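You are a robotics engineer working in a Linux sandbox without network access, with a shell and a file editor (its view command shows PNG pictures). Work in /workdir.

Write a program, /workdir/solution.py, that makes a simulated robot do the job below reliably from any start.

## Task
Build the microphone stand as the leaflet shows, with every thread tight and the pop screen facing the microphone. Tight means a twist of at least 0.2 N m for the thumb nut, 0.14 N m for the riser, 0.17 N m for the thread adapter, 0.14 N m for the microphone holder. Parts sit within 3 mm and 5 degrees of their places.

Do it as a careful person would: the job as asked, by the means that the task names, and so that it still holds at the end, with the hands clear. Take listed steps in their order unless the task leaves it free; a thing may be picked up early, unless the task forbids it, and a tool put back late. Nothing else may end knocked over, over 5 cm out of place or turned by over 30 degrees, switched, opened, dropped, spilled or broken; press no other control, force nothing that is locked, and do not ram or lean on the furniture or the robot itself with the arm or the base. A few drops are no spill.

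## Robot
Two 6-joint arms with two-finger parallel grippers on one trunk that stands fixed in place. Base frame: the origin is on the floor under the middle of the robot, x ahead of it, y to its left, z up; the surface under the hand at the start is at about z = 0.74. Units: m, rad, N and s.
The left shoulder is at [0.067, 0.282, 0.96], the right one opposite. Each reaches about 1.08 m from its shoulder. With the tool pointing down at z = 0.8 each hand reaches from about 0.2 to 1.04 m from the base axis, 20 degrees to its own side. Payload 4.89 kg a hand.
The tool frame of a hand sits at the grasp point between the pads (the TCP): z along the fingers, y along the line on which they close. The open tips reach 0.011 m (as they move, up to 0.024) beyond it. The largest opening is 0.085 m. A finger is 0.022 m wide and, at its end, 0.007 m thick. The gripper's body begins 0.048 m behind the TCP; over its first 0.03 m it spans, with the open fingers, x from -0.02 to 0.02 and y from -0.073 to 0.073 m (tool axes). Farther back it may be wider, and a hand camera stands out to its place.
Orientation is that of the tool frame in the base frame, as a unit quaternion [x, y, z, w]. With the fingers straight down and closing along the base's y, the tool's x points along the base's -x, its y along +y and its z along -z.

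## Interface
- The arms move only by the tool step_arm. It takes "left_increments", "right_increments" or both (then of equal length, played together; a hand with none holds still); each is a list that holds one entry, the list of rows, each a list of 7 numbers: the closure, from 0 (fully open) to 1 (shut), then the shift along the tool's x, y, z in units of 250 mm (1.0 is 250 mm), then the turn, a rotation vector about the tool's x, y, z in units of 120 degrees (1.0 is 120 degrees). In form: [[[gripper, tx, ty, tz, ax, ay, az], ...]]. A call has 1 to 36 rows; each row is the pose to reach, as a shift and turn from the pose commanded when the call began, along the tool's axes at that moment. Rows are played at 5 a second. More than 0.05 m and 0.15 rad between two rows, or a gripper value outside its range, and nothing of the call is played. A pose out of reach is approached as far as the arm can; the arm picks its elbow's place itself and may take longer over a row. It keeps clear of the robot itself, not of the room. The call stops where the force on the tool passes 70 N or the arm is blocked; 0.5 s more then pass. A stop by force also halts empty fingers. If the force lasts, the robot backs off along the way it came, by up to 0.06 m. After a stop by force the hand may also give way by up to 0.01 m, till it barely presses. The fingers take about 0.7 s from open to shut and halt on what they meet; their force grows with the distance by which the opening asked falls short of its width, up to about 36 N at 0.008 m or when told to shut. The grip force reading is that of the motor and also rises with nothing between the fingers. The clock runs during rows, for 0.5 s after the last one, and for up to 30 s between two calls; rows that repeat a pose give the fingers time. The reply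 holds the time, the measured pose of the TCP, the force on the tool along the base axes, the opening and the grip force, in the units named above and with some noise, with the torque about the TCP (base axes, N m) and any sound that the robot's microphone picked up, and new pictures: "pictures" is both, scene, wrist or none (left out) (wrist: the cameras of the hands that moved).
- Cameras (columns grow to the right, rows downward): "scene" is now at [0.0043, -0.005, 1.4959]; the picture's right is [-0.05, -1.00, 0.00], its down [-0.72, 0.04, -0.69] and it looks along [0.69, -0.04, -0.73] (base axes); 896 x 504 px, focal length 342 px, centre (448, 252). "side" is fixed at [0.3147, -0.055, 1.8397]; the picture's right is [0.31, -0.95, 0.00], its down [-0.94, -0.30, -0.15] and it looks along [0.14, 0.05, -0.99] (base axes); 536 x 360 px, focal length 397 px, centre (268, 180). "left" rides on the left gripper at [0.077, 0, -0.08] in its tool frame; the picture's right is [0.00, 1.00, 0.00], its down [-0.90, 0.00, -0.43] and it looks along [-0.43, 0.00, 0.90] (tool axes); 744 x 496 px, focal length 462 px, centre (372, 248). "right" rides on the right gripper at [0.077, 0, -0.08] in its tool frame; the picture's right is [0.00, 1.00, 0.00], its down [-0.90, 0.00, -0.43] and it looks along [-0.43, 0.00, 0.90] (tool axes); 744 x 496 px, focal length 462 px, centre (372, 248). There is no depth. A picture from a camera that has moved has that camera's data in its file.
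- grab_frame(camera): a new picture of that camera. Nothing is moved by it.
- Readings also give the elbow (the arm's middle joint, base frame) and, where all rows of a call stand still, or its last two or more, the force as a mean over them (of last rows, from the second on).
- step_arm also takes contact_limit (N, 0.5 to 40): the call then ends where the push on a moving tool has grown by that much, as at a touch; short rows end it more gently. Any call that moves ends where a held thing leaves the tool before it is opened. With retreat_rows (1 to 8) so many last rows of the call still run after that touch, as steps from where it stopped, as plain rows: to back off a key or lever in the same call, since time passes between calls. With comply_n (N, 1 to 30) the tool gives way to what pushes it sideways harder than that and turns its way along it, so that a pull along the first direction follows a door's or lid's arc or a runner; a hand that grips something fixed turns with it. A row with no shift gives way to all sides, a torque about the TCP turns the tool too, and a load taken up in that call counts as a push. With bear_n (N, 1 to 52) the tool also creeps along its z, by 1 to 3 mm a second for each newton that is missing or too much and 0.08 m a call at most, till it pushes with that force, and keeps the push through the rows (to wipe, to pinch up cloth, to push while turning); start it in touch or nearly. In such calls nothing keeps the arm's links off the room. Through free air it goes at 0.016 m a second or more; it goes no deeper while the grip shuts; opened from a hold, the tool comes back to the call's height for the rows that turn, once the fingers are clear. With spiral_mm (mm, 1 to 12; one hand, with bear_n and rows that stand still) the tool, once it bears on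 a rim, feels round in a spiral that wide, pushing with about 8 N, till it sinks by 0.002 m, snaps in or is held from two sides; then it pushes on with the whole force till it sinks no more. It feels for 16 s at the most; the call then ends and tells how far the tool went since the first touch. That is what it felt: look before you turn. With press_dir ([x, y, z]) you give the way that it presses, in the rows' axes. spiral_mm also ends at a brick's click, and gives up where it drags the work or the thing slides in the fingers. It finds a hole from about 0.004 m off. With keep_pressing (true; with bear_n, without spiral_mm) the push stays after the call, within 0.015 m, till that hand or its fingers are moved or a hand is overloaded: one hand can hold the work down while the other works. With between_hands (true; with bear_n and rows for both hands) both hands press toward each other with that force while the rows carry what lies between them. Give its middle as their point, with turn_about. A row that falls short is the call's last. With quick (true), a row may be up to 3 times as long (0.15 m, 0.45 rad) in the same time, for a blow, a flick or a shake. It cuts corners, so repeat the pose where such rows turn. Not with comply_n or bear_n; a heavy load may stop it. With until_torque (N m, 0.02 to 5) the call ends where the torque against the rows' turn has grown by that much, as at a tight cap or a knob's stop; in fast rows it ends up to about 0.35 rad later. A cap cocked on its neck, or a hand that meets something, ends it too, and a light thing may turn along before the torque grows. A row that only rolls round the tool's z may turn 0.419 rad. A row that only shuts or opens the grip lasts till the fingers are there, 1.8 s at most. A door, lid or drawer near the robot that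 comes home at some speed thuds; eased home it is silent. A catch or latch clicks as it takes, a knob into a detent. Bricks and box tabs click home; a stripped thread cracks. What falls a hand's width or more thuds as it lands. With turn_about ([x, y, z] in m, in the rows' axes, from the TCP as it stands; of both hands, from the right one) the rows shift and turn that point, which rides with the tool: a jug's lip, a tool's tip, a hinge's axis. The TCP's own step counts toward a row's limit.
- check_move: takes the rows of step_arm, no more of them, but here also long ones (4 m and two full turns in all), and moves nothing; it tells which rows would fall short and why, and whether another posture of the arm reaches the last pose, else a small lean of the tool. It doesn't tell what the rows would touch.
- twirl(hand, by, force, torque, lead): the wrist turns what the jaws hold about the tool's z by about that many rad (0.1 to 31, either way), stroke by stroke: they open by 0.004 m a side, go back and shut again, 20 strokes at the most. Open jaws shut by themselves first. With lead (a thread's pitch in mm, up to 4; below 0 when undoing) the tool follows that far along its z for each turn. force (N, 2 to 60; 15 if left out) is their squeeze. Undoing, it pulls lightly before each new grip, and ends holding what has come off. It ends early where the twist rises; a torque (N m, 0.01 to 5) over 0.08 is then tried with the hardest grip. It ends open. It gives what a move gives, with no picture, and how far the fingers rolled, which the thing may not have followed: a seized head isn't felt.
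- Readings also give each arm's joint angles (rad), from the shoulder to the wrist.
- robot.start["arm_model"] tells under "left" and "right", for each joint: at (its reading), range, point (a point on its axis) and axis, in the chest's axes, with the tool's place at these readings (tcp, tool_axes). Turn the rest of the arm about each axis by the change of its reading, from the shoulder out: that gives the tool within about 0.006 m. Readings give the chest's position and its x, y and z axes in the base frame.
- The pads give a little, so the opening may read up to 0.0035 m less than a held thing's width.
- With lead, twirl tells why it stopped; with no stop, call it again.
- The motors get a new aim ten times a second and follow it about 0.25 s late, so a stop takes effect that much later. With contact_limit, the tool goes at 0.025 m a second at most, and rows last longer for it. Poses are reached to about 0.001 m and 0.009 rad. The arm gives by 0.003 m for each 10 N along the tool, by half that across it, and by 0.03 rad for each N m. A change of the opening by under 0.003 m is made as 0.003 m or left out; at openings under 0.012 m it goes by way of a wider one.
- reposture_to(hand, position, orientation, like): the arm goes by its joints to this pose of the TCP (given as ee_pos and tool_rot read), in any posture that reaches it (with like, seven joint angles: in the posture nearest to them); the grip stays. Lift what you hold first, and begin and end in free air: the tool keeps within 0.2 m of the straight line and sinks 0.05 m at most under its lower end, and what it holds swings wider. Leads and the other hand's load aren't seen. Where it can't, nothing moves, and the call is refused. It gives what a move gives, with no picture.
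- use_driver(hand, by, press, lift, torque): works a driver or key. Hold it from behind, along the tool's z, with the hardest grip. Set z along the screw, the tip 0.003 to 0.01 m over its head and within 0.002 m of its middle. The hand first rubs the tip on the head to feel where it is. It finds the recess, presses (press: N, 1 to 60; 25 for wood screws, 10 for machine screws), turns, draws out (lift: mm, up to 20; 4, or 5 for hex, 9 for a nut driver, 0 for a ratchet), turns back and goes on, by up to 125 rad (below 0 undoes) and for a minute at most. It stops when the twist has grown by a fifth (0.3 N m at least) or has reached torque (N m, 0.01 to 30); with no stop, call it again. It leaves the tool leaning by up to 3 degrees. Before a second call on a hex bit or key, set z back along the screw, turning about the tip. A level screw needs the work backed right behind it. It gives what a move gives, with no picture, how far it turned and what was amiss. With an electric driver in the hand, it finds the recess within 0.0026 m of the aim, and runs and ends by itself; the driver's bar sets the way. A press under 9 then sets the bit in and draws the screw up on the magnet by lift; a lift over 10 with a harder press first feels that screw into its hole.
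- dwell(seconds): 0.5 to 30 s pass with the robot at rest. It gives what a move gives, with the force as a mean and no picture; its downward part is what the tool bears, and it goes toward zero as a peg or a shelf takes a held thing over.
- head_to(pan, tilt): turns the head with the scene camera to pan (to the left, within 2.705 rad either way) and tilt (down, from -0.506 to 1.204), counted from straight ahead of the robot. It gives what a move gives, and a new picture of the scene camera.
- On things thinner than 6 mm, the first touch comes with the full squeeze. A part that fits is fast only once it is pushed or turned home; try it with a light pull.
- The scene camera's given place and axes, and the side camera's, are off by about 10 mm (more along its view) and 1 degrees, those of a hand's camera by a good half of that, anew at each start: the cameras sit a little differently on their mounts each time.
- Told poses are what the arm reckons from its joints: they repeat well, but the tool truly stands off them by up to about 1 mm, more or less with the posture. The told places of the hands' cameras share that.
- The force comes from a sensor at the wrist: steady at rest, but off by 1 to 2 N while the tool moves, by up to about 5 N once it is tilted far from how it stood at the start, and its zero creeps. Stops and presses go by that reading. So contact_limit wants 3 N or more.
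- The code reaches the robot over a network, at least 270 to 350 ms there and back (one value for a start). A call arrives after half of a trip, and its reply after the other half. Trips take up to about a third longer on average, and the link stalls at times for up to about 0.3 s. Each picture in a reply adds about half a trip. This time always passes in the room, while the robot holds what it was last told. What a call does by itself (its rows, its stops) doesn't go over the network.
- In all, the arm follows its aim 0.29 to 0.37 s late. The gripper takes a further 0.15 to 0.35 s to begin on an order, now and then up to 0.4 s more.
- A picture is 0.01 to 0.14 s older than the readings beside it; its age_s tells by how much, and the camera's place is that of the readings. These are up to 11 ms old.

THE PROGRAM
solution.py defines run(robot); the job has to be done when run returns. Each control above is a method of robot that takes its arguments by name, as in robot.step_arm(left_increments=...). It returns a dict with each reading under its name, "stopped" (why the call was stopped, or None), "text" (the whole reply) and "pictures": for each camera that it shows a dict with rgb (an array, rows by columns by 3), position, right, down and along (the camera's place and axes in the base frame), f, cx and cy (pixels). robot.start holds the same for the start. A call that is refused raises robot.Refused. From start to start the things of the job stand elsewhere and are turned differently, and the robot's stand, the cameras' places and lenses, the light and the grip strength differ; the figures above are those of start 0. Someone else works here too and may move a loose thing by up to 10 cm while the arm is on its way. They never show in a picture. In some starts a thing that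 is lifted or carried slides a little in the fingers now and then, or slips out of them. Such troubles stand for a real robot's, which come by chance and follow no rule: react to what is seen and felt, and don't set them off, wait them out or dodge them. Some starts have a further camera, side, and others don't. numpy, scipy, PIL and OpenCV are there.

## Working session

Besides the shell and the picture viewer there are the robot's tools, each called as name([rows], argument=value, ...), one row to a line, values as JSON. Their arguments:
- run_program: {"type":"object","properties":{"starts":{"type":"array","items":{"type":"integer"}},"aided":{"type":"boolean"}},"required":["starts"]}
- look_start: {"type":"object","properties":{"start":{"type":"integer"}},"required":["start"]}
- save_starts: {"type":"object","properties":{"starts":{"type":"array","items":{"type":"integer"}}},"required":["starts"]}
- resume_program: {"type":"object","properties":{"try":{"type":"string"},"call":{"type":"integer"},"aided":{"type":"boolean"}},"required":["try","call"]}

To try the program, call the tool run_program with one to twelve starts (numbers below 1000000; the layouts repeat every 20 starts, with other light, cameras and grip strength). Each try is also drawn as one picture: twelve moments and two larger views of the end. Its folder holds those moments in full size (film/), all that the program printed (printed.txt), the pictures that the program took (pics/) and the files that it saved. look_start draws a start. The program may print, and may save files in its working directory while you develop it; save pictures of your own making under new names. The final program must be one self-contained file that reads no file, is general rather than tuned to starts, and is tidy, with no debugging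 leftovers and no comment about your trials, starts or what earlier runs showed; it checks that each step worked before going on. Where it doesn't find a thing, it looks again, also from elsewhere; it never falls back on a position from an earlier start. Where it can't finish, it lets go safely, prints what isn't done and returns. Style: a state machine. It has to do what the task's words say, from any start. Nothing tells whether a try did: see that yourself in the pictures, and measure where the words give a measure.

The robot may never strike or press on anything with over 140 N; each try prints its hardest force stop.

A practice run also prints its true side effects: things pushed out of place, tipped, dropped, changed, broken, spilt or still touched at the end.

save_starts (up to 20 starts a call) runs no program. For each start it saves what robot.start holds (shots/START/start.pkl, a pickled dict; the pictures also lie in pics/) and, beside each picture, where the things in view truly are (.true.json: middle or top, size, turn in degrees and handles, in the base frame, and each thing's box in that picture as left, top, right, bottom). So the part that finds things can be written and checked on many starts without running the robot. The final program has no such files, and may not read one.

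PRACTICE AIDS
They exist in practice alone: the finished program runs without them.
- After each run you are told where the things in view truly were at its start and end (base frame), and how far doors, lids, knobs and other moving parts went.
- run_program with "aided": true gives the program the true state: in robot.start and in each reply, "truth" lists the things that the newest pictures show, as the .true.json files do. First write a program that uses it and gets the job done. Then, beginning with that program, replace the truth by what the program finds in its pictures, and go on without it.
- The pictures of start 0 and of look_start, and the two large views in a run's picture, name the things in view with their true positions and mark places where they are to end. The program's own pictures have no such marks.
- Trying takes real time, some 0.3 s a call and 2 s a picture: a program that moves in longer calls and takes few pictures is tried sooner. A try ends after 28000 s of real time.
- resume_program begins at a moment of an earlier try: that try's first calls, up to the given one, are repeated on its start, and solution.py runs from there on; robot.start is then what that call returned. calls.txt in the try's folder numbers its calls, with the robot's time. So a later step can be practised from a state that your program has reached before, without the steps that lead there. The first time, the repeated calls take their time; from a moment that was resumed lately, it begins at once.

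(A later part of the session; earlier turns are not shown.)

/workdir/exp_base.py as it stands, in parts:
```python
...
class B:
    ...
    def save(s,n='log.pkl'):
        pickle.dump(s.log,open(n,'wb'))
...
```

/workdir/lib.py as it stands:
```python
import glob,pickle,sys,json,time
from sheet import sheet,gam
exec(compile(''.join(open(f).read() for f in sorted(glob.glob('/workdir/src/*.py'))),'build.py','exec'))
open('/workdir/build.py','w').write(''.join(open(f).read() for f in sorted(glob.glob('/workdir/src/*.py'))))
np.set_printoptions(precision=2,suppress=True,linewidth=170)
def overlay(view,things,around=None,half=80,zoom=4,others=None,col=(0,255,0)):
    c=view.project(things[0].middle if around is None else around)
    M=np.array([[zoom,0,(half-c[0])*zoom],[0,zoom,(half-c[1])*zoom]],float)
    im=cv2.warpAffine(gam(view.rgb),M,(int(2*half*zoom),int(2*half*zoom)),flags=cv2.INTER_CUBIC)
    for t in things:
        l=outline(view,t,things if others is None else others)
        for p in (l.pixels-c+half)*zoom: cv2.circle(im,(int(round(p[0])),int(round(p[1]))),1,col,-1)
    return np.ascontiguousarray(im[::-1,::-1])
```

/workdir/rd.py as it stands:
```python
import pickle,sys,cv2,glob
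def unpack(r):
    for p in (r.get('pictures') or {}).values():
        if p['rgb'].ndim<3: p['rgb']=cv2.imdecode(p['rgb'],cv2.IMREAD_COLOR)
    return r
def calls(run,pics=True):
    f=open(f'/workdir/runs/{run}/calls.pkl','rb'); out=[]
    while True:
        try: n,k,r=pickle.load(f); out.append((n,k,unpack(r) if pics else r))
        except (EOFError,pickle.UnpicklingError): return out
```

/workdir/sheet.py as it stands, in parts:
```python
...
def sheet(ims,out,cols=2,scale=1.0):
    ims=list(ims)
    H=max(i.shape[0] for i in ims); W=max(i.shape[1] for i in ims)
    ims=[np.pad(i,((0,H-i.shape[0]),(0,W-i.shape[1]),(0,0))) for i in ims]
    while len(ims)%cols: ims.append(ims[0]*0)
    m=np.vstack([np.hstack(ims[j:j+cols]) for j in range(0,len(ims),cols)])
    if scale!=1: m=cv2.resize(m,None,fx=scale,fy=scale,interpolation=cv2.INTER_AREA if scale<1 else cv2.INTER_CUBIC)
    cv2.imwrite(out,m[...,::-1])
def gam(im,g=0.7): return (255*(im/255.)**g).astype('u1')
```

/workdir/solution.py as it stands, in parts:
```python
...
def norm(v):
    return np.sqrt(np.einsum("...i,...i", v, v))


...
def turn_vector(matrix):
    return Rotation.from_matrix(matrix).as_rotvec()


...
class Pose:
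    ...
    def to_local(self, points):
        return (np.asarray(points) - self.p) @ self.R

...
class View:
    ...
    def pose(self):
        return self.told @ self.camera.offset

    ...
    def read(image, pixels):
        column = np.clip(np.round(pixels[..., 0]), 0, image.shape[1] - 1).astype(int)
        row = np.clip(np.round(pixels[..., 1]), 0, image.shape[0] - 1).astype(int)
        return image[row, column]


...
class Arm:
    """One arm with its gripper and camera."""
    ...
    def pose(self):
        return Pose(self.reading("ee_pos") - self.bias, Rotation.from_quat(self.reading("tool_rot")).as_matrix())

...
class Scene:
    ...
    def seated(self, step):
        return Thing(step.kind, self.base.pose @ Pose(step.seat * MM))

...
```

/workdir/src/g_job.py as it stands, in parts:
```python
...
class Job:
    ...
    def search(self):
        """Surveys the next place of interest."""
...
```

```bash
cd /workdir && grep -B8 -A9 '!!' runs/011_start3/log.txt | cut -c1-200 | head -150
```

```text
   base True  [-0.2  0.  -0. ] 0.01 m 0.85
   seated -0.79 m 0.65 tone 0.91
#112 t444 PICK l 10:nut 
   plan nut:S0@0.618,0.409/90 cost 0.3 lean 0 roll -0.5 open 36 tip 4.0 
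   loose True [0.1 0.2 0. ] 0.0 m 0.81 of 0.9 tone 0.97 stray 0.0
   grip 19.0 25.5 27.7 [-0.  -0.3  0.1] [-0.3 -0.4  0.1]
#118 t464 MOUNT l 10:nut 
   note #119 stopped in row 4 (left hand): the held thing left the tool; the commanded pose is now the measured one
!! #119 TROUBLE in mount: the nut has slipped out of the fingers
#119 t465 RECOVER l 10:nut try 2
#121 t471 SEARCH l 10:nut try 2
   base True  [ 0.5 -0.8 -0.2] 0.03 m 0.91
   survey 0.62,0.38 3 new nut:S0@0.618,0.408/85 | gone  | missing {}
#126 t489 PICK l 10:nut try 3
   plan nut:S0@0.618,0.408/85 cost 0.3 lean 0 roll -0.5 open 36 tip 4.0 
   loose True [-0.1  0.3  0. ] 0.0 m 0.79 of 0.85 tone 0.97 stray 0.0
   grip 19.0 25.5 24.2 [ 0.6 -0.4  0.2] [-0.3  0.4  0.2]
#132 t510 MOUNT l 10:nut try 3
--
#142 t696 VERIFY l 10:nut try 3
   base True  [-0.2  0.3  0.1] 0.15 m 0.91
   seated 0.24 m 0.77 tone 0.81
#143 t698 PICK l 11:nut 
   plan nut:S0@0.526,0.406/84 cost 0.0 lean 0 roll 0.8 open 36 tip 4.0 
   loose True [ 0.7 -0.3  0. ] 0.0 m 0.81 of 0.84 tone 0.95 stray 0.0
   grip 19.0 26.9 32.2 [-0.4 -0.  -0.1] [ 0.1 -0.3  0. ]
   note #149 stopped in row 6 (left hand): the held thing left the tool; the commanded pose is now the measured one
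!! #149 TROUBLE in pick: the nut has slipped out of the fingers
#149 t714 RECOVER l 11:nut try 2
#151 t720 SEARCH l 11:nut try 2
   survey 0.53,0.41 3 new nut:S0@0.527,0.407/84 | gone  | missing {}
#157 t742 PICK l 11:nut try 3
   plan nut:S0@0.527,0.407/84 cost 0.1 lean 0 roll 1.5 open 36 tip 4.0 
   loose True [-0.1 -0.7  0. ] 0.0 m 0.82 of 0.84 tone 0.97 stray 0.0
   grip 19.0 26.9 31.5 [-0.3  0.3  0. ] [-0.2 -0.2 -0.1]
#163 t760 MOUNT l 11:nut try 3
   base True  [-0.   0.   0.1] 0.08 m 0.93
--
   loose True [0.  0.7 0. ] 0.0 m 0.7 of 0.83 tone 0.97 stray 97.95
   grip 14.4 22.1 31.8 [ 0.4 -0.2  0.5] [ 0.3 -0.4  0.3]
#276 t1545 MOUNT r 15:adapter 
   base True  [ 0.2 -0.5 -0. ] 0.08 m 0.91
   load [ 1.3 -0.   0.1] tilt [-0. -0. -0.] m 0.73  at [ 1.7 -0.  28.9]
   feel True [-0.2  0.3  8.6] [-0.5  0.2  0.6] gap 22
   screw [-2.4 -2.6  0.1] [-0.8  3.2  2.6] [0.11, 0.0, 0.0] 
   held False 0.9 [0.03, 1.69, 0.14]
!! #281 TROUBLE in mount: the adapter didn't go onto its place
#281 t1564 RECOVER r 15:adapter try 2
   feel False [ 0.6 -0.1  0.4] [ 0.   0.1 -1.1] gap 22
#282 t1568 MOUNT r 15:adapter try 2
   base True  [-0.   0.4  0.1] -0.07 m 0.91
   load [-0.1  0.   0.1] tilt [ 0. -0.  0.] m 0.75  at [ 1.7 -0.  29. ]
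   feel True [0.  0.3 9. ] [-0.3 -0.6  0.8] gap 22
   screw [-2.6 -2.7 -1.6] [-0.4  0.4  0. ] [0.01, 0.04, -0.01] 
   held False 2.9 [-0.69, -0.23, -0.76]
!! #288 TROUBLE in mount: the adapter didn't go onto its place
#288 t1590 RECOVER r 15:adapter try 3
   feel False [ 0.2  0.2 -0. ] [-0.1 -0.6 -0.9] gap 22
#289 t1593 MOUNT r 15:adapter try 3
   base True  [-0.   0.2 -0.1] -0.02 m 0.92
   load [ 0.2  0.1 -0. ] tilt [0. 0. 0.] m 0.73  at [ 1.9  0.1 29. ]
   feel True [-0.1  0.2  6.5] [-0.8 -0.4 -1. ] gap 22
   screw [-2.6 -2.5 -0.1] [-0.5  0.5 -3. ] [-0.02, 0.02, 0.0] 
   held True 0.0 [0.26, 0.49, -7.75]
#296 t1618 TIGHTEN r 15:adapter try 3
--
   base True  [ 0.2 -0.1 -0.4] 0.02 m 0.93
   seated 0.47 m 0.84 tone 0.9
#341 t1926 PICK r 19:pop screen 
   plan pop:S0@0.650,-0.150/81 cost 0.4 lean 0 roll -1.3 open 20 tip 210.0 
   loose True [-0.1 -0.3  0. ] 0.0 m 0.87 of 0.81 tone 0.81 stray 0.0
   grip -1.5 5.9 39.8 [0.1 0.3 0.1] [ 0.1 -0.5  0.4]
#347 t1944 MOUNT r 19:pop screen 
   note #348 stopped in row 5 (right hand): the held thing left the tool; the commanded pose is now the measured one
!! #348 TROUBLE in mount: the pop screen has slipped out of the fingers
#348 t1946 RECOVER r 19:pop screen try 2
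#350 t1951 SEARCH r 19:pop screen try 2
   base True  [-0.1  0.3 -0.1] -0.16 m 0.8
   survey 0.65,-0.08 3 new  | gone  | missing {'pop screen': 1}
#356 t1974 SEARCH r 19:pop screen try 2
   base True  [ 0.   0.3 -0.3] -0.1 m 0.76
   survey 0.56,-0.18 3 new  | gone  | missing {'pop screen': 1}
#360 t2009 SEARCH r 19:pop screen try 2
   base True  [ 0.5 -0.4  0.4] -0.05 m 0.81
--
#380 t2196 SEARCH r 19:pop screen try 2
   base True  [-0.6 -0.2  0.1] -0.02 m 0.79
   survey 0.91,-0.08 3 new  | gone  | missing {'pop screen': 1}
#384 t2216 SEARCH r 19:pop screen try 2
   survey 0.91,-0.37 3 new  | gone  | missing {'pop screen': 1}
#387 t2234 SEARCH r 19:pop screen try 2
   base True  [ 0.7 -0.9  0.5] 0.07 m 0.9
   survey 0.50,0.22 3 new pop:90@0.658,0.001/48 | gone  | missing {}
!! #391 TROUBLE in choose: there is no clear way to grip a pop screen
#391 t2284 RECOVER l 19:pop screen try 3
#392 t2292 SEARCH l 19:pop screen try 3
   base True  [-0.3  0.3 -0.2] -0.07 m 0.89
   survey 0.66,0.00 3 new  | gone pop:90@0.658,0.001/48 | missing {'pop screen': 1}
#395 t2307 SEARCH l 19:pop screen try 3
   base True  [-0.1 -0.2 -0.6] 0.06 m 0.83
   survey 0.91,0.22 3 new  | gone  | missing {'pop screen': 1}
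#399 t2340 SEARCH l 19:pop screen try 3
   survey 0.50,0.52 3 new  | gone  | missing {'pop screen': 1}
```

View /workdir/runs/011_start3/film.png

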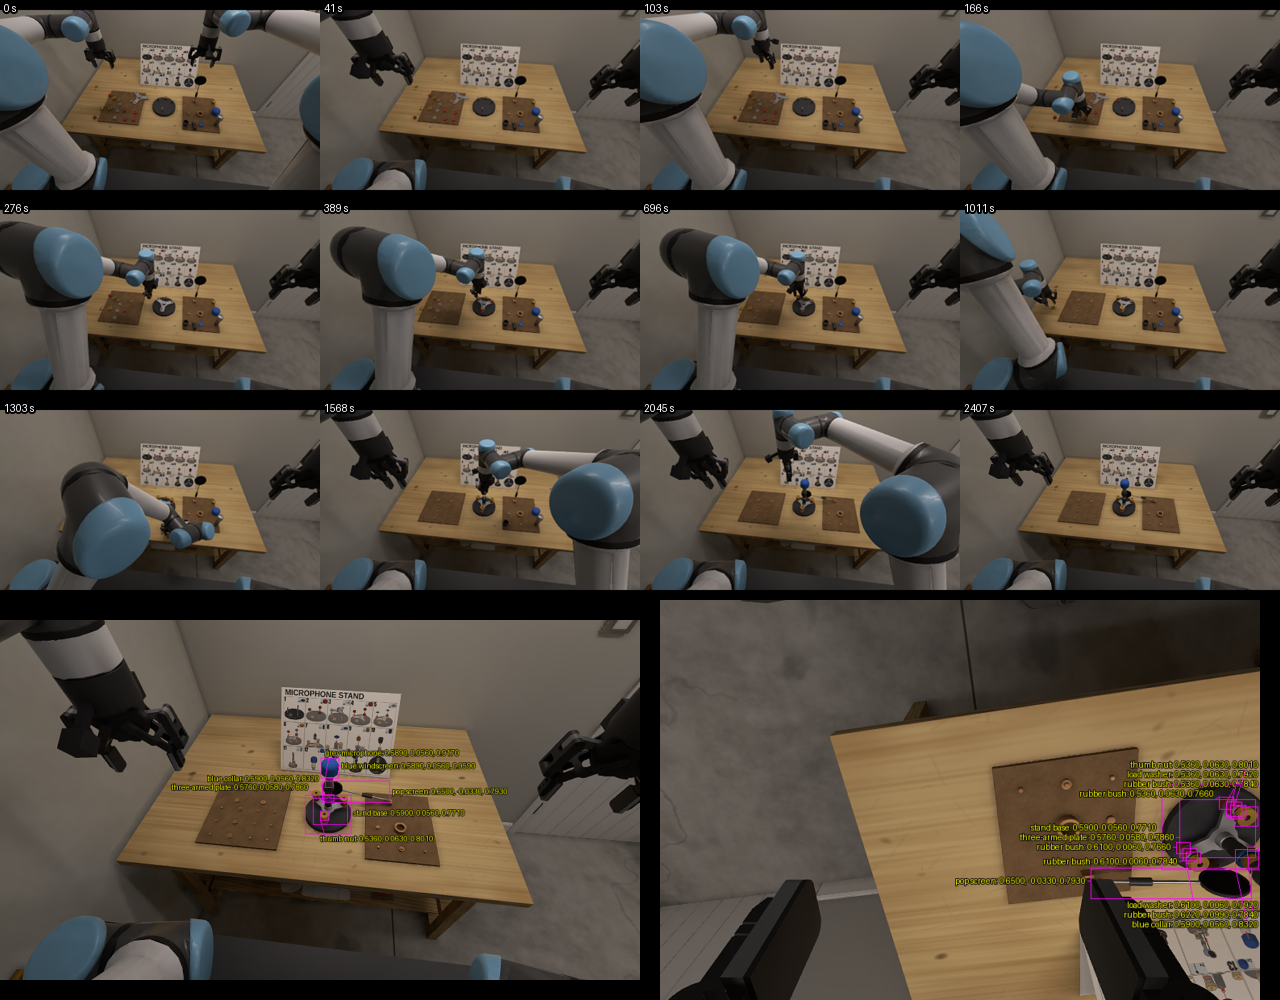

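```bash
cd /workdir && cat src/d_finding.py src/d_parts.py; ls runs/011_start3 runs/011_start3/film; sed -n 340,352p runs/011_start3/calls.txt
```

```text
# ------------------------------------------------------------------------------------------------
# Finding the bench, the base, the trays and the leaflet
# ------------------------------------------------------------------------------------------------

LEVEL = (1e-4, 1e-4)


def grid(centre, half_x, half_y, step):
    x, y = np.meshgrid(*[np.arange(-(half // step), half // step + 1) * step for half in (half_x, half_y)], indexing="ij")
    return centre + np.stack([x, y, np.zeros_like(x)], -1)


def tone_at(views, tone, points):
    """The mean tone at the points over the views that show them, and the number of those views."""
    total, count = 0.0, 0
    for view in views:
        pixels = view.project(points)
        shown = view.shows(pixels)
        total, count = total + view.read(view.tones[tone], pixels) * shown, count + shown
    return total / np.maximum(count, 1), count


def sweep(views, tone, rim, outward, centre, half, yaws, step):
    """The level pose at which the tone is best found inside the rim points and not outside them, and its score."""
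    def best_of(centres, yaws, band):
        found = []
        for yaw in yaws:
            rotation = turn(UP * yaw)
            (inside, first), (outside, second) = [
                tone_at(views, tone, centres[:, None] + (rim + outward * side * band) @ rotation.T) for side in (-1, 1)]
            shown = first * second > 0
            scores = ((inside - outside) * shown).mean(1) / np.sqrt(np.maximum(shown.mean(1), 0.3))
            found.append((Pose(centres[scores.argmax()], rotation), scores.max()))
        return max(found, key=lambda each: each[1])

    coarse, score = best_of(grid(centre, *half, step).reshape(-1, 3), yaws, 1.3 * step)
    spread = np.linspace(-1, 1, 7) * (yaws[1] - yaws[0]) if len(yaws) > 1 else np.zeros(1)
    nearby = grid(coarse.p, 1.5 * step, 1.5 * step, step / 3).reshape(-1, 3)
    return best_of(nearby, heading(coarse.R[:, 0]) + spread, step / 2)[0], score


def rim_of(loop, count):
    """Points along the sides of a polygon, and their outward normals."""
    shares = (np.arange(count) + 0.5) / count
    points = loop[:, None] + (np.roll(loop, -1, 0) - loop)[:, None] * shares[:, None]
    return [np.pad(a, ((0, 0), (0, 1))) for a in (points.reshape(-1, 2), np.repeat(outward_normals(loop), count, 0))]


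def find_base(views, centre, half, mounted=()):
    """The base by its disc, turned to its brass socket; None where no such disc shows."""
    rim, outward = rim_of(circle(78 * MM), 1)
    pose, score = sweep(views, "any", rim + UP * 16 * MM, outward, centre, half, [0.0], 12 * MM)
    if score < 0.45:
        return None
    socket = np.pad(circle(7, SOCKET[:2], count=12), ((0, 0), (0, 1))) + UP * 34
    marks = [socket] + [socket - socket.mean(0) + step.seat + UP * 15 for step in mounted if step.kind == "nut"]
    yaws = np.arange(0, 360, 2) * DEG
    points = np.array([pose.p + np.concatenate(marks) * MM @ turn(UP * yaw).T for yaw in yaws])
    scores = (tone_at(views, "brass", points)[0] - tone_at(views, "grey", points)[0]).mean(1)
    return Thing("base", Pose(pose.p, turn(UP * yaws[scores.argmax()])))


def find_tray(views, kind, centre, half):
    rim, outward = rim_of(SHAPES[kind].solids[0].loops[0], 8)
    pose, score = sweep(views, "tray", rim + UP * TRAY_HEIGHT, outward, centre, half, np.arange(-36, 37, 6) * DEG, 15 * MM)
    if score < 0.4:
        return None
    return fit_pose(views, Thing(kind, pose), slack=(0.01, 0.01, 0.0005, *LEVEL, 0.05))


def find_leaflet(views, centre, half):
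    board = SHAPES["leaflet"].solids[0].frame
    rim, outward = rim_of(rectangle(0, 0.16, -0.21, 0.21), 10)
    lower = outward[:, 0] < 0.5
    pose, score = sweep(views, "any", board.to_world(rim[lower]), outward[lower] @ board.R.T, centre, half,
                        np.arange(-36, 37, 6) * DEG, 15 * MM)
    if score < 0.25:
        return None
    return fit_pose(views, Thing("leaflet", pose), spans=(5, 3, 3), slack=(0.003, 0.003, 0.0005, *LEVEL, 0.02))


@dataclass
class Bench:
    height: float
    low: np.ndarray
    high: np.ndarray

    def holds(self, points, margin=0.0):
        return ((points[..., :2] > self.low + margin) & (points[..., :2] < self.high - margin)).all(-1)


def find_bench(views, centre):
    """The bench top around a point of it."""
    points = grid(centre, 0.6, 0.9, 5 * MM)
    tone, count = tone_at(views, "bench", points)
    wood, seen = tone > 0.45, count > 0
    limits = []
    for axis in (0, 1):
        across = np.abs(points[..., 1 - axis] - centre[1 - axis]) < (0.5, 0.12)[axis]
        share = (wood & across).sum(1 - axis) / np.maximum((seen & across).sum(1 - axis), 1)
        places = points[..., axis].mean(1 - axis)[share > 0.3]
        limits.append((places.min(), places.max()))
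    return Bench(centre[2], *np.array(limits).T)


def adjust_camera(views, base):
    """Moves the camera on its mount, and the base, onto the edges of the base and of the finger tips."""
    camera = views[0].camera
    stiffness = np.diag(3 / np.array([0.02, 0.02, 0.002, *LEVEL, 0.2] + [0.015] * 3 + [0.03] * 3 + [0.002]) ** 2)
    moved = np.zeros(13)
    spans = [(span, 0) for span in (16, 14, 12, 10, 8, 6, 4, 3)] + [(3, span) for span in (10, 7, 4, 3, 3)]
    for base_span, pad_span in spans:
        camera.calibrated = base_span < 8
        normal, right = stiffness.copy(), -stiffness @ moved
        for view in views:
            view.blind[:] = 0
            sets = [(0, edge_equations(view, Thing("pads", view.tool), (), pad_span))] if pad_span else []
            view.mask_hand()
            for share, (points, gradient, offset, weight) in sets + [(1, edge_equations(view, base, (), base_span))]:
                local, slope = view.pose.to_local(points), gradient @ view.pose.R
                rows = np.c_[share * gradient, share * np.cross(points - base.middle, gradient),
                             -slope, -np.cross(local, slope), -slope[:, 2] * local[:, 2]]
                normal += rows.T @ (rows * weight[:, None])
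                right += rows.T @ (offset * weight)
        step = np.linalg.solve(normal, right)
        moved += step
        base.pose = base.pose.turned(turn(step[3:6]), base.middle).shifted(step[:3])
        camera.offset = camera.offset @ Pose(step[6:9], turn(step[9:12]))
        camera.zoom *= 1 + step[12]
    views[0].blind[:] = 0
    return (agreement(views[1:], base)[0] + agreement(views[:1], Thing("pads", views[0].tool))[0]) / 2


def calibrate(views, near):
    """Finds how the camera sits, from pictures of the base with the hand turned in different ways.

    Returns the base as this camera sees it, or None.
    """
    camera, trials = views[0].camera, []
    for depth in (0, 0.012, -0.012):
        camera.offset, camera.zoom = Pose(UP * depth), 1.0
        views[0].mask_hand()
        seen = [find_base([view], near, (0.06, 0.06)) for view in views]
        if None in seen:
            continue
        rows = np.concatenate([np.c_[np.eye(2), -view.tool.R[:2, :2]] for view in views])
        solved = np.linalg.lstsq(rows, np.concatenate([each.pose.p[:2] for each in seen]), rcond=None)[0]
        camera.offset = camera.offset.shifted(CAMERA_IN_TOOL.R.T @ [*solved[2:], 0])
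        base = find_base(views, np.array([*solved[:2], near[2]]), (0.02, 0.02))
        if base:
            base.match = adjust_camera(views, base)
            trials.append((base, camera.offset, camera.zoom))
    base, camera.offset, camera.zoom = max(trials, key=lambda trial: trial[0].match, default=(None, Pose(), 1.0))
    camera.calibrated = base is not None and base.match > 0.6
    for view in views:
        view.mask_hand()
    if DEBUG: print([round(t[0].match,2) for t in trials])
    return base if camera.calibrated else None


# ------------------------------------------------------------------------------------------------
# Finding the loose parts
# ------------------------------------------------------------------------------------------------

TONES = ("red", "blue", "brass", "grey")
TRAYS = ("washer tray", "collar tray")
SUPPORTS = np.array([0, TRAY_HEIGHT, POST_HEIGHT, BASE_HEIGHT])


def attitudes(kind):
    """Orientations spread over the ways in which a part may stand, lean or lie."""
    if kind == "plate":
        return [turn(UP * yaw) @ turn(EX * flip) for yaw in np.arange(0, 120, 8) * DEG for flip in (0, np.pi)]
    if kind == "pop screen":
        return [turn(UP * yaw) @ ON_EDGE for yaw in np.arange(0, 360, 4) * DEG]
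    found = []
    for tilt in np.arange(0, 91 if PARTS[kind].reversible else 181, 30) * DEG:
        count = min(1 + int(np.sin(tilt) * 2 * np.pi * SHAPES[kind].reach / (7 * MM)), 30)
        found += [turn(level(2 * np.pi * k / count) * tilt) for k in range(count)]
    return found


class Evidence:
    """What a view says for and against a part of each tone, pixel by pixel, at half its size."""

    SCALE = 0.5

    def __init__(self, view, bench, known):
        self.view = view
        self.size = rows, columns = tuple(int(length * self.SCALE) for length in view.blind.shape)
        pixels = np.stack(np.meshgrid(np.arange(columns), np.arange(rows)), -1) / self.SCALE
        shown = view.shows(pixels, 1) & bench.holds(view.on_level(pixels, bench.height), 8 * MM)
        tones = {name: cv2.pyrDown(view.tones[name].astype(np.float32))[:rows, :columns] for name in TONES + ("any",)}
        self.gains = {name: (tones[name] - 1.5 * (1 - tones["any"])) * shown for name in TONES}
        self.open = {name: shown.copy() for name in TONES}
        for thing in known:
            if thing.kind == "base":
                self.explain(thing, ("grey",))
                self.explain(Thing("socket", thing.pose), ("brass",))
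            elif thing.kind == "leaflet":
                self.explain(thing, TONES, 3)
            elif thing.kind in PARTS:
                self.explain(thing, (PARTS[thing.kind].tone,))

    def cover(self, thing):
        return thing.silhouette(self.view, self.size, scale=self.SCALE)

    def explain(self, thing, tones, margin=1):
        """Takes away what a thing of these tones accounts for or hides."""
        covered = cv2.dilate(self.cover(thing), np.ones((2 * margin + 1,) * 2, np.uint8)) > 0
        for name in TONES:
            self.open[name] &= ~covered if name in tones else ~covered | (self.gains[name] > 0.6)
            self.gains[name] *= self.open[name]

    def votes(self, tone, points):
        pixels = self.view.project(points)
        shown = self.view.shows(pixels, 1) & View.read(self.open[tone], pixels * self.SCALE)
        return View.read(self.view.tones[tone], pixels) * shown, shown

    def gain(self, thing, offsets):
        """The area that the thing would explain, less what speaks against it, at each of the offsets."""
        view, middle = self.view, thing.middle
        depth = view.pose.to_local(middle)[2]
        centre = view.project(middle) * self.SCALE
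        if depth < 2 * thing.shape.reach or (np.abs(centre - view.centre * self.SCALE) > view.centre * 0.7).any():
            return np.zeros(len(offsets))
        pixel = depth / (view.focal * self.SCALE)
        shifts = view.project(middle + offsets) * self.SCALE - centre
        half, margin = int(1.35 * thing.shape.reach / pixel) + 2, int(np.abs(shifts).max()) + 1
        centre = np.round(centre)
        template = thing.silhouette(view, (2 * half + 1,) * 2, centre - half, self.SCALE).astype(np.float32)
        window = cv2.warpAffine(self.gains[PARTS[thing.kind].tone], np.c_[np.eye(2), half + margin - centre],
                                (2 * (half + margin) + 1,) * 2, flags=cv2.INTER_NEAREST)
        return View.read(cv2.matchTemplate(window, template, cv2.TM_CCORR), shifts + margin) * pixel ** 2

    def fill(self, thing):
        """How many of the thing's open pixels may be a part's, and how many there are."""
        tone = PARTS[thing.kind].tone
        covered = (self.cover(thing) > 0) & self.open[tone]
        return np.array([(self.gains[tone][covered] > -0.25).sum(), covered.sum()])

    def stray(self, point, radius):
        """The area of the patches around a point that have a part's tone but no known part."""
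        pixel = norm(point - self.view.pose.p) / (self.view.focal * self.SCALE)
        brush = cv2.getStructuringElement(cv2.MORPH_ELLIPSE, (int(7 * MM / pixel) | 1,) * 2)
        patches = sum(cv2.morphologyEx(np.uint8(self.gains[name] > 0.7), cv2.MORPH_OPEN, brush) for name in TONES)
        places = self.view.on_level(np.argwhere(patches)[:, ::-1] / self.SCALE, point[2])
        return (norm(places - point) < radius).sum() * pixel ** 2


def slide(evidence, thing, offsets):
    """The thing at the offset where it explains most, and how much that is."""
    gains = sum(each.gain(thing, offsets) for each in evidence)
    return Thing(thing.kind, thing.pose.shifted(offsets[gains.argmax()])), gains.max()


def cube(half, step, heights):
    return (grid(np.zeros(3), half, half, step)[:, :, None] + np.outer(heights, UP)).reshape(-1, 3)


def settle(views, guess, known, bench):
    """Fits of a guess to the edges: standing on a support, lying level, and with its tilt free."""
    def fitted(pose, spans, shift, tilt):
        thing = fit_pose(views, Thing(guess.kind, pose), known, spans, (0.004, 0.004, shift, tilt, tilt, 0.2))
        thing.match = agreement(views, thing, known)[0]
        return thing

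    kept = fitted(guess.pose, (6, 4, 3, 3, 2), 0.004, LEVEL[0])
    free = fitted(kept.pose, (7, 5, 4, 3, 3, 2, 2), 0.004, 0.3)
    fits = [kept] if abs(guess.pose.z[2]) < 0.01 else []
    for support in bench.height + SUPPORTS if abs(guess.pose.z[2]) > 0.99 else ():
        rise = support - kept.skin[:, 2].min()
        if abs(rise) < 7 * MM:
            thing = fitted(kept.pose.shifted(UP * rise), (4, 3, 2, 2), 0.3 * MM, LEVEL[0])
            thing.pose, thing.standing = thing.pose.shifted(UP * (support - thing.skin[:, 2].min())), True
            fits.append(fit_pose(views, thing, known, (3, 2), (0.003, 0.003, 1e-5, *LEVEL, 0.1)))
    return fits + [free]


def stands_like(thing, other):
    """Whether a freely tilted fit can't be told from a standing one."""
    return (other.standing and not thing.standing and thing.kind == other.kind
            and norm(thing.middle - other.middle) < 3 * MM
            and angle_between(thing.pose.z, other.pose.z) * thing.shape.reach < 2.2 * MM)


def merit(thing, known, bench):
    """How believable a fit is: parts mostly stand flat, seldom upside down, and neither float nor sink in."""
    def meets(lift, solids):
        points = thing.skin + UP * lift
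        inside = [solid.inside((other.pose @ solid.frame).to_local(points))
                  for other in known for solid in other.shape.solids[:solids]
                  if norm(other.middle - thing.middle) < other.shape.reach + thing.shape.reach]
        return np.any([points[:, 2] < bench.height, *inside], 0).sum()

    sunk = sum(meets(depth * MM, 1) > 2 for depth in (2.5, 4.5, 7))
    floating = meets(-3 * MM, None) == 0
    flipped = thing.pose.tilt > 130 * DEG and not PARTS[thing.kind].reversible
    return thing.match + 0.05 * thing.standing - 0.07 * flipped - 0.1 * sunk - 0.06 * floating


def guess_at(evidence, kinds, spot):
    """For each kind and way of lying, the pose that explains most around a spot, and how much that is."""
    guesses = {}
    for kind in kinds:
        shape = SHAPES[kind]
        offsets = cube(9 * MM + 0.6 * shape.reach, 1.5 * MM + shape.reach / 50, np.arange(0, 31, 3) * MM)
        for rotation in attitudes(kind):
            origin = np.r_[(spot - rotation @ shape.middle)[:2], spot[2] - (shape.skin @ rotation[2]).min()]
            guess = slide(evidence, Thing(kind, Pose(origin, rotation)), offsets)
            x, y, z = rotation[:, 2]
            group = kind, round(z, 2), abs(z) < 0.01 and (x > 0, y > 0)
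            guesses[group] = max(guess, guesses.get(group, guess), key=lambda each: each[1])
    return list(guesses.values())


def identify(evidence, kinds, spot, known, bench):
    """The part that best explains a spot of colour, or None."""
    guesses = guess_at(evidence, kinds, spot)
    most = max(gain for _, gain in guesses)
    fits = []
    for guess, gain in sorted(guesses, key=lambda each: each[0].pose.tilt):
        if gain > 0.65 * most > 0:
            for thing in settle([each.view for each in evidence], guess, known, bench):
                filled, area = sum(each.fill(thing) for each in evidence)
                if filled > 0.7 * area and area > 60 and thing.match > 0.4:
                    fits.append((thing, merit(thing, known, bench), slide(evidence, thing, np.zeros((1, 3)))[1]))
                    if DEBUG: print('    ',thing.kind,round(guess.pose.tilt/DEG),round(thing.pose.tilt/DEG),'S'*thing.standing,'gain %.0f fill %.2f n %d ag %.2f merit %.2f'%(fits[-1][2]*1e6,filled/max(area,1),area,thing.match,fits[-1][1]))
        if any(thing.standing and score > 0.83 and gain > 0.8 * most for thing, score, gain in fits):
            break
    fits = [fit for fit in fits if not any(stands_like(fit[0], other) for other, _, _ in fits)]
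    most = max([most] + [gain for _, _, gain in fits])
    return max(fits, key=lambda fit: fit[1] + 0.4 * fit[2] / most)[0] if fits else None


def find_parts(views, kinds, bench, known, centre, half):
    """The parts of these kinds around the centre that the views show besides the known things."""
    evidence = [Evidence(view, bench, known) for view in views]
    floor = grid(centre, *half, 3 * MM)
    floor[..., 2] = bench.height
    for base in (thing for thing in known if thing.kind == "base"):
        floor[..., 2] += BASE_HEIGHT * (norm(floor - base.pose.p) < 70 * MM)
    points = floor[:, :, None] + np.outer(np.arange(3, 40, 5) * MM, UP)
    found = []
    for tone in TONES:
        candidates = [kind for kind in kinds if PARTS[kind].tone == tone]
        untried = np.ones(floor.shape[:2], bool)
        for _ in range(16 * bool(candidates)):
            votes, shown = np.sum([each.votes(tone, points) for each in evidence], 0)
            strength = cv2.GaussianBlur(votes / np.maximum(shown, min(len(views), 2)), (0, 0), 2).max(-1) * untried
            if strength.max() < 0.4:
                break
            spot = floor[np.unravel_index(strength.argmax(), strength.shape)]
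            if DEBUG: print('  ',tone,spot,round(strength.max(),2))
            thing = identify(evidence, candidates, spot, known + found, bench)
            untried &= norm(floor - spot) > 12 * MM
            if thing:
                if PARTS[thing.kind].reversible and thing.pose.z[2] < 0:
                    thing.pose = thing.pose.turned(turn(thing.pose.R[:, 0] * np.pi), thing.middle)
                found.append(thing)
                for each in evidence:
                    each.explain(thing, (tone,))
    return found
DEBUG=False
runs/011_start3:
calls.pkl
calls.txt
film
film.png
log.txt
pics
printed.txt
solution.py
times.txt

runs/011_start3/film:
00_0s.png
01_41s.png
02_103s.png
03_166s.png
04_276s.png
05_389s.png
06_696s.png
07_1011s.png
08_1303s.png
09_1568s.png
10_2045s.png
11_2407s.png
340 1923.7 s step_arm
341 1926.4 s step_arm
342 1930.5 s step_arm
343 1932.8 s step_arm
344 1934.3 s step_arm
345 1939.2 s step_arm
346 1941.3 s step_arm
347 1943.5 s step_arm
348 1945.5 s step_arm
349 1947.7 s step_arm
350 1951.2 s step_arm
351 1958.3 s step_arm
352 1960.0 s step_arm
```

```bash
cd /workdir && cat sheet.py && cat > v1.py <<'E'
from lib import *
import rd
def pic(run,n,hand=None):
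    c=C[run]
    while not c[n][2].get('pictures'): n-=1
    p=c[n][2]['pictures']; return p[hand or list(p)[0]]['rgb']
C={r:rd.calls(r) for r in ('011_start17','011_start3','011_start0')}
ims=[]
for r,n in (('011_start17',38),('011_start17',69),('011_start17',97),('011_start3',277),('011_start0',266),('011_start0',28)):
    im=gam(pic(r,n))[130:370,252:492]; ims.append(cv2.resize(im,None,fx=2,fy=2,interpolation=cv2.INTER_CUBIC))
from PIL import Image
Image.fromarray(np.vstack([np.hstack(ims[:3]),np.hstack(ims[3:])])).save('v.png')
E
python3 v1.py
```

```text
import pickle,sys,cv2,numpy as np
def sheet(ims,out,cols=2,scale=1.0):
    ims=list(ims)
    H=max(i.shape[0] for i in ims); W=max(i.shape[1] for i in ims)
    ims=[np.pad(i,((0,H-i.shape[0]),(0,W-i.shape[1]),(0,0))) for i in ims]
    while len(ims)%cols: ims.append(ims[0]*0)
    m=np.vstack([np.hstack(ims[j:j+cols]) for j in range(0,len(ims),cols)])
    if scale!=1: m=cv2.resize(m,None,fx=scale,fy=scale,interpolation=cv2.INTER_AREA if scale<1 else cv2.INTER_CUBIC)
    cv2.imwrite(out,m[...,::-1])
def gam(im,g=0.7): return (255*(im/255.)**g).astype('u1')
```

View /workdir/v.png

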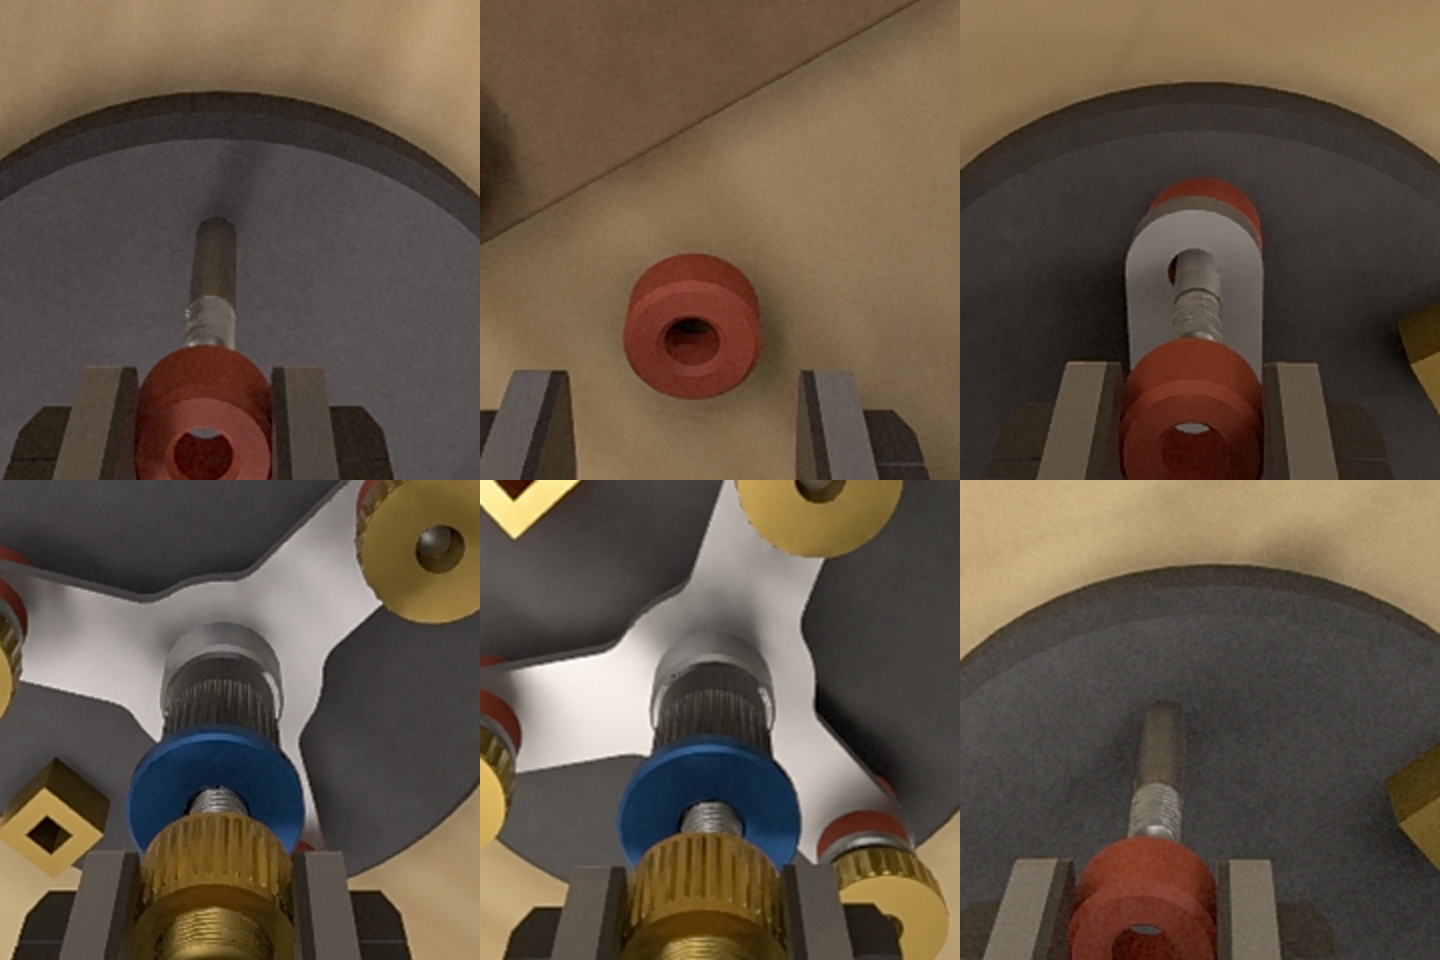

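```bash
cd /workdir && for s in 0 17 11 3; do echo == $s; python3 - <<E
import re
cur='';tw=[]
for l in open('runs/011_start$s/log.txt'):
    if l.startswith('#'):
        if tw: print('   ',prev,tw); tw=[]
        cur=l.strip()
    m=re.match(r'\s+load \[([^\]]*)\]',l)
    if m and max(abs(float(x)) for x in m.group(1).split())>0.75: print(cur,l.strip())
    m=re.search(r'rolled: ([\d.]+)',l)
    if m: tw.append(float(m.group(1))); prev=cur+' '+last
    if 'feel True' in l: last=l.strip()[:32]
    if 'seated' in l and ('pop' in cur or 'None' in l or abs(float(l.split()[1]))>0.9): print(cur,l.strip())
E
done
```

```text
== 0
#156 t631 VERIFY l 8:washer seated 1.26 m 0.66 tone 0.92
    #177 t697 TIGHTEN l 10:nut feel True [0.3 0.  7.3] [-0.3  0 [18.151, 15.708, 3.159]
    #194 t907 TIGHTEN l 11:nut feel True [-0.8 -0.   8.4] [-0.6 [15.533, 15.708, 3.526]
    #227 t1174 TIGHTEN l 12:nut try 2 feel True [0.4 0.4 8.3] [-0.6  0 [16.232, 15.708, 2.601]
    #245 t1378 TIGHTEN r 13:riser feel True [0.2 0.4 4.9] [-0.3  0 [15.533, 6.301]
    #271 t1555 TIGHTEN r 15:adapter feel True [0.1 0.1 5.5] [-0.7  0 [15.708, 0.157]
    #304 t1777 TIGHTEN r 16:holder try 3 feel True [-0.2  0.1  2.9] [0.5  [15.533, 0.14]
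#337 t1963 VERIFY r 19:pop screen seated None m 0.23 tone 0.46
#337 t1963 VERIFY r 19:pop screen seated None m 0.2 tone 0.59
#337 t1963 VERIFY r 19:pop screen seated None m 0.14 tone 0.7
#337 t1963 VERIFY r 19:pop screen seated None m 0.13 tone 0.71
== 17
#40 t193 MOUNT l 1:bush try 2 load [-0.2  0.3 -2.5] tilt [-0. -0. -0.] m 0.9  at [-0.1  0.1 24.8]
#68 t284 MOUNT l 4:bush load [-2.  -0.2 -0. ] tilt [-0.  0.  0.] m 0.66  at [-1.6 -0.2 27.1]
#160 t607 MOUNT l 9:washer load [0.2 0.  3.6] tilt [-0.  0.  0.] m 0.81  at [ 0.   0.  25.7]
    #177 t660 TIGHTEN l 10:nut feel True [-0.1  0.3  7.8] [-0.4 [18.326, 15.708, 1.152]
    #194 t858 TIGHTEN l 11:nut feel True [0.1 0.  8. ] [-0.2  0 [15.533, 15.708, 3.543]
    #211 t1063 TIGHTEN l 12:nut feel True [-0.3 -0.1  7.9] [-0.7 [16.581, 15.708, 2.269]
    #227 t1259 TIGHTEN r 13:riser feel True [0.2 0.5 5. ] [ 0.1  0 [15.533, 6.58]
#230 t1366 VERIFY r 13:riser seated 1.62 m 0.43 tone 1.0
    #255 t1450 TIGHTEN r 15:adapter feel True [0.5 0.9 4.8] [-0.1  0 [15.708, 0.506]
#258 t1535 VERIFY r 15:adapter seated 1.27 m 0.53 tone 0.76
    #271 t1575 TIGHTEN r 16:holder feel True [0.3 0.6 2.8] [0.6 2.8 [15.708, 0.157]
#304 t1763 VERIFY r 19:pop screen seated 0.27 m 0.64 tone 0.81
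== 11
    #127 t496 TIGHTEN l 10:nut feel True [-0.3  0.5  6.7] [-0.4 [18.151, 15.708, 1.431]
    #145 t695 TIGHTEN l 11:nut feel True [0.4 0.2 7.7] [0.1 0.  [15.533, 15.708, 3.56]
    #179 t952 TIGHTEN l 12:nut try 2 feel True [ 0.4 -0.4  7.2] [-0.2 [16.057, 15.708, 3.176]
    #214 t1220 TIGHTEN r 13:riser try 2 feel True [0.8 0.4 5.1] [ 0.5 -0 [15.708, 6.318]
#217 t1326 VERIFY r 13:riser try 2 seated 1.76 m 0.56 tone 1.0
    #240 t1397 TIGHTEN r 15:adapter feel True [0.6 0.5 4.9] [ 0.7 -0 [15.708, 0.175]
#243 t1481 VERIFY r 15:adapter seated 2.15 m 0.75 tone 0.73
    #256 t1522 TIGHTEN r 16:holder feel True [0.7 0.4 3. ] [-0.2 -1 [15.533, 0.157]
#259 t1609 VERIFY r 16:holder seated 1.01 m 0.51 tone 0.9
#269 t1644 VERIFY r 17:microphone seated 1.2 m 0.45 tone 0.92
#296 t1733 VERIFY r 18:windscreen try 2 seated 0.91 m 0.7 tone 0.87
#312 t1779 VERIFY r 19:pop screen try 3 seated 0.57 m 0.54 tone 0.83
== 3
    #138 t529 TIGHTEN l 10:nut try 3 feel True [-0.1  0.1  7. ] [-0.1 [15.533, 15.708, 3.491]
    #169 t779 TIGHTEN l 11:nut try 3 feel True [0.1 0.2 7.4] [ 0.6 -0 [15.533, 15.708, 3.473]
    #202 t1042 TIGHTEN l 12:nut try 2 feel True [-0.2 -0.2  8.2] [-0.7 [17.628, 15.708, 1.379]
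    #255 t1374 TIGHTEN l 13:riser try 3 feel True [-0.5 -0.4  5. ] [ 0.  [15.708, 6.301]
#276 t1545 MOUNT r 15:adapter load [ 1.3 -0.   0.1] tilt [-0. -0. -0.] m 0.73  at [ 1.7 -0.  28.9]
    #296 t1618 TIGHTEN r 15:adapter try 3 feel True [-0.1  0.2  6.5] [-0.8 [15.533, 2.286]
    #312 t1749 TIGHTEN r 16:holder feel True [-0.   0.4  3. ] [-0.4 [15.533, 0.14]
```

```bash
cd /workdir && cat > v1.py <<'E'
from lib import *
import rd
C={r:rd.calls(r) for r in ('011_start3','011_start0')}
def pics(run,a,b): return [gam(p['rgb']) for n,k,r in C[run][a:b+1] for p in (r.get('pictures') or {}).values()]
sheet(pics('011_start0',338,342)[:4]+pics('011_start3',351,356)[:3]+pics('011_start0',108,113)[:2],'v.png',3,0.7)
E
python3 v1.py
```

```text
(no output)
```

View /workdir/v.png

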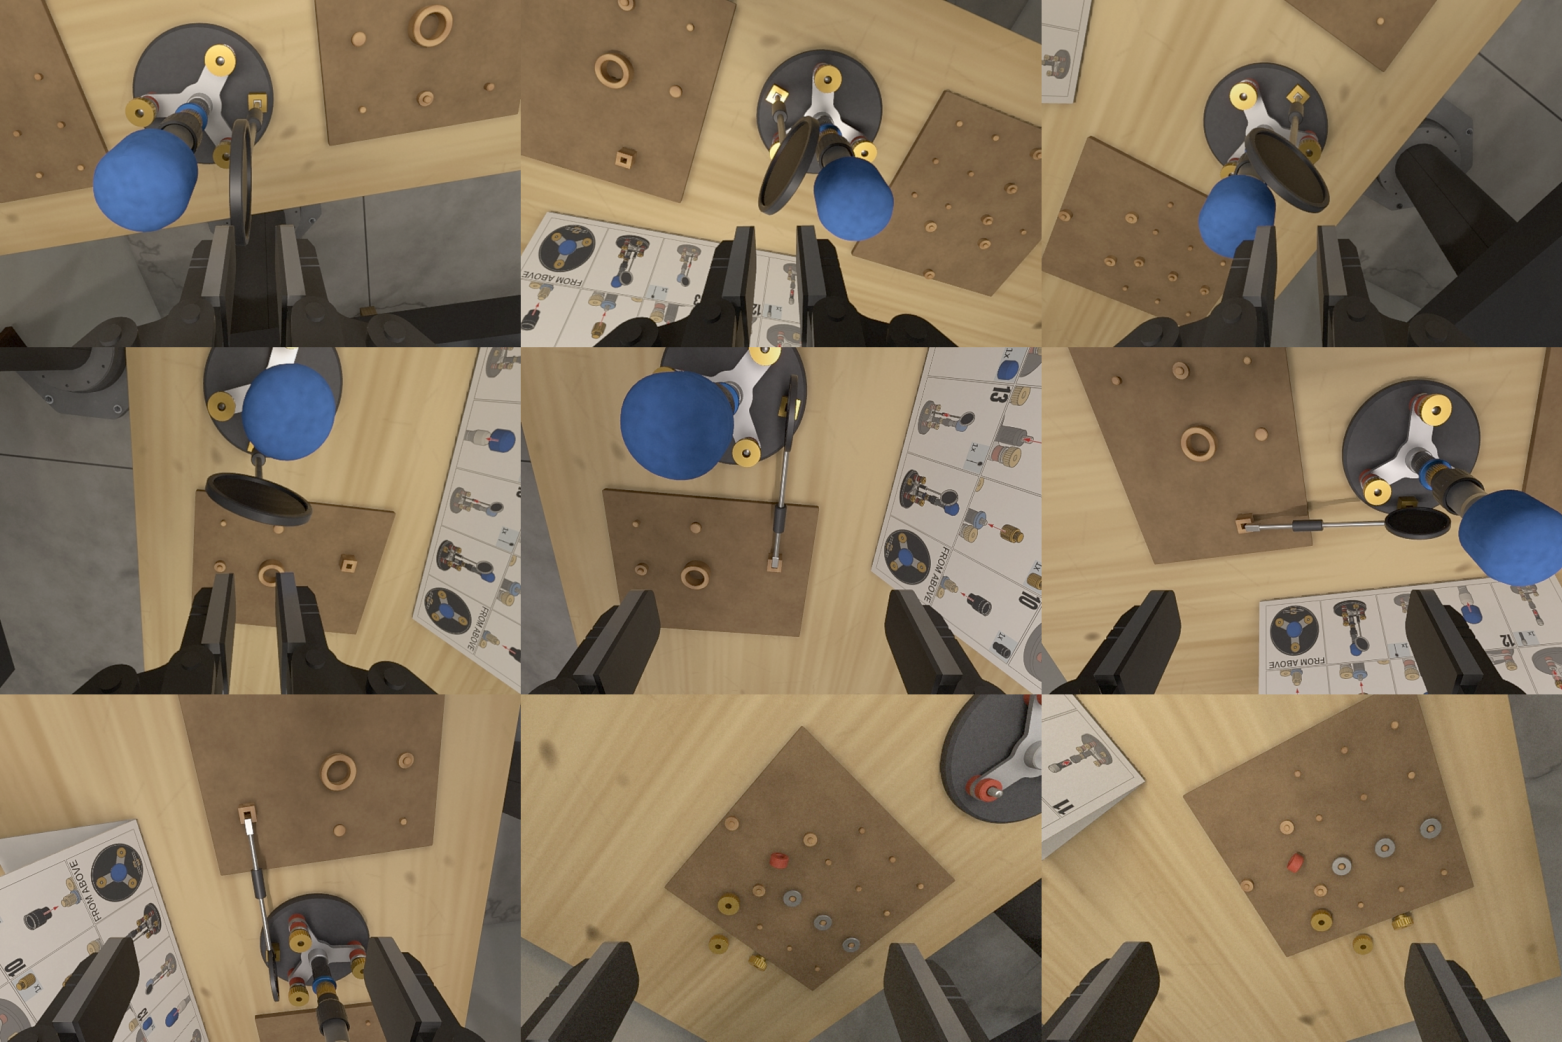

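```bash
cd /workdir && cat > replay.py <<'E'
"""replays a recorded run through the solution that ran it; hook(name,fn) wraps functions"""
import sys,io,pickle,numpy as np,rd,contextlib
class Done(Exception): pass
class Robot:
    class Refused(Exception): pass
    def __init__(s,run,stop=10**9):
        s.c=rd.calls(run,pics=False); s.start=rd.unpack(s.c[0][2]); s.n=0; s.t=0; s.stop=stop
    def __getattr__(s,name):
        if name.startswith('__'): raise AttributeError(name)
        def f(**k):
            if s.n+1>=min(len(s.c),s.stop+1): raise Done
            s.n+=1; n,kk,r=s.c[s.n]
            assert n==name,(s.n,n,name)
            if 'refused' in r: raise s.Refused(r['refused'])
            s.t=r['t']; s.last=r; return rd.unpack(r)
        return f
def load(run):
    g={'__name__':'sol'}; import types; m=types.ModuleType('sol'); sys.modules['sol']=m
    exec(compile(open(f'/workdir/runs/{run}/solution.py').read(),'sol.py','exec'),m.__dict__); m.LOG=io.StringIO(); return m
def play(m,run,stop=10**9):
    r=Robot(run,stop)
    try: m.run(r)
    except Done: pass
    return m.JOB
E
cat > v2.py <<'E'
import sys,numpy as np,replay
run=sys.argv[1]; m=replay.load(run); np.set_printoptions(precision=2,suppress=True)
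old=m.Arm.play; errs=[]
def play(self,poses,pictures='none',**o):
    st=old(self,poses,pictures,**o)
    if not st:
        e=np.r_[(self.pose.p-self.aim.p)*1e3,m.turn_vector(self.pose.R@self.aim.R.T)*1e3]
        still=all(m.norm(p.p-poses[0].p)<1e-5 for p in poses) and len(poses)>1
        errs.append((m.ROBOT.n,still,e))
    J=m.JOB
    if self.load and self.load.kind=='pop screen' and 'contact_limit' in o:
        foot=(self.pose@self.load.pose); seat=J.scene.seated(J.step).pose
        print(m.ROBOT.n,'foot in seat',seat.to_local(foot.p)*1e3,'tilt',m.turn_vector(seat.R.T@foot.R)/m.DEG,bool(st))
    return st
m.Arm.play=play
replay.play(m,run)
E=np.array([e for n,s,e in errs]); print('sd',E.std(0))
D=np.array([b[2]-a[2] for a,b in zip(errs,errs[1:]) if b[1] and b[0]==a[0]+1]); print('still change sd',D.std(0),len(D))
for n,s,e in errs[20:32]: print(n,s,e)
E
(python3 v2.py 011_start11 > o1.txt 2>&1 &) ; python3 v2.py 011_start17 > o2.txt 2>&1; sleep 20; cat o1.txt o2.txt | grep -v '^mount\|^the'
```

```text
303 foot in seat [-1.35  0.31  0.64] tilt [-0.06  0.36 -0.18] False
sd [0.56 0.51 0.58 3.41 3.15 3.62]
still change sd [0.18 0.31 0.67 1.99 2.61 2.35] 78
21 False [-0.09 -0.13 -0.45 -3.43  2.88 -2.95]
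22 False [-0.64 -0.89 -0.34 -1.64  4.16 -3.71]
23 True [-0.54 -0.79 -0.24 -1.64  4.16 -3.71]
24 True [-0.84 -0.89  0.3  -1.64  4.16 -3.71]
25 False [ 0.7   0.13 -0.24 -1.64  4.16 -3.71]
26 True [ 0.6   0.13 -0.14 -1.64  4.16  4.26]
27 False [ 0.6   0.33 -0.14 -1.64  4.16  4.26]
28 False [ 0.5   0.73 -0.59 -4.07  1.86  0.34]
29 False [ 0.58  0.92 -0.61 -1.73  4.13  4.8 ]
30 False [ 0.15 -0.63  0.38 -1.86  2.14 -1.01]
31 True [ 0.15 -0.63  0.38 -1.86  2.14 -1.01]
32 False [ 0.05 -0.13  0.27 -1.86  2.14 -1.01]
```

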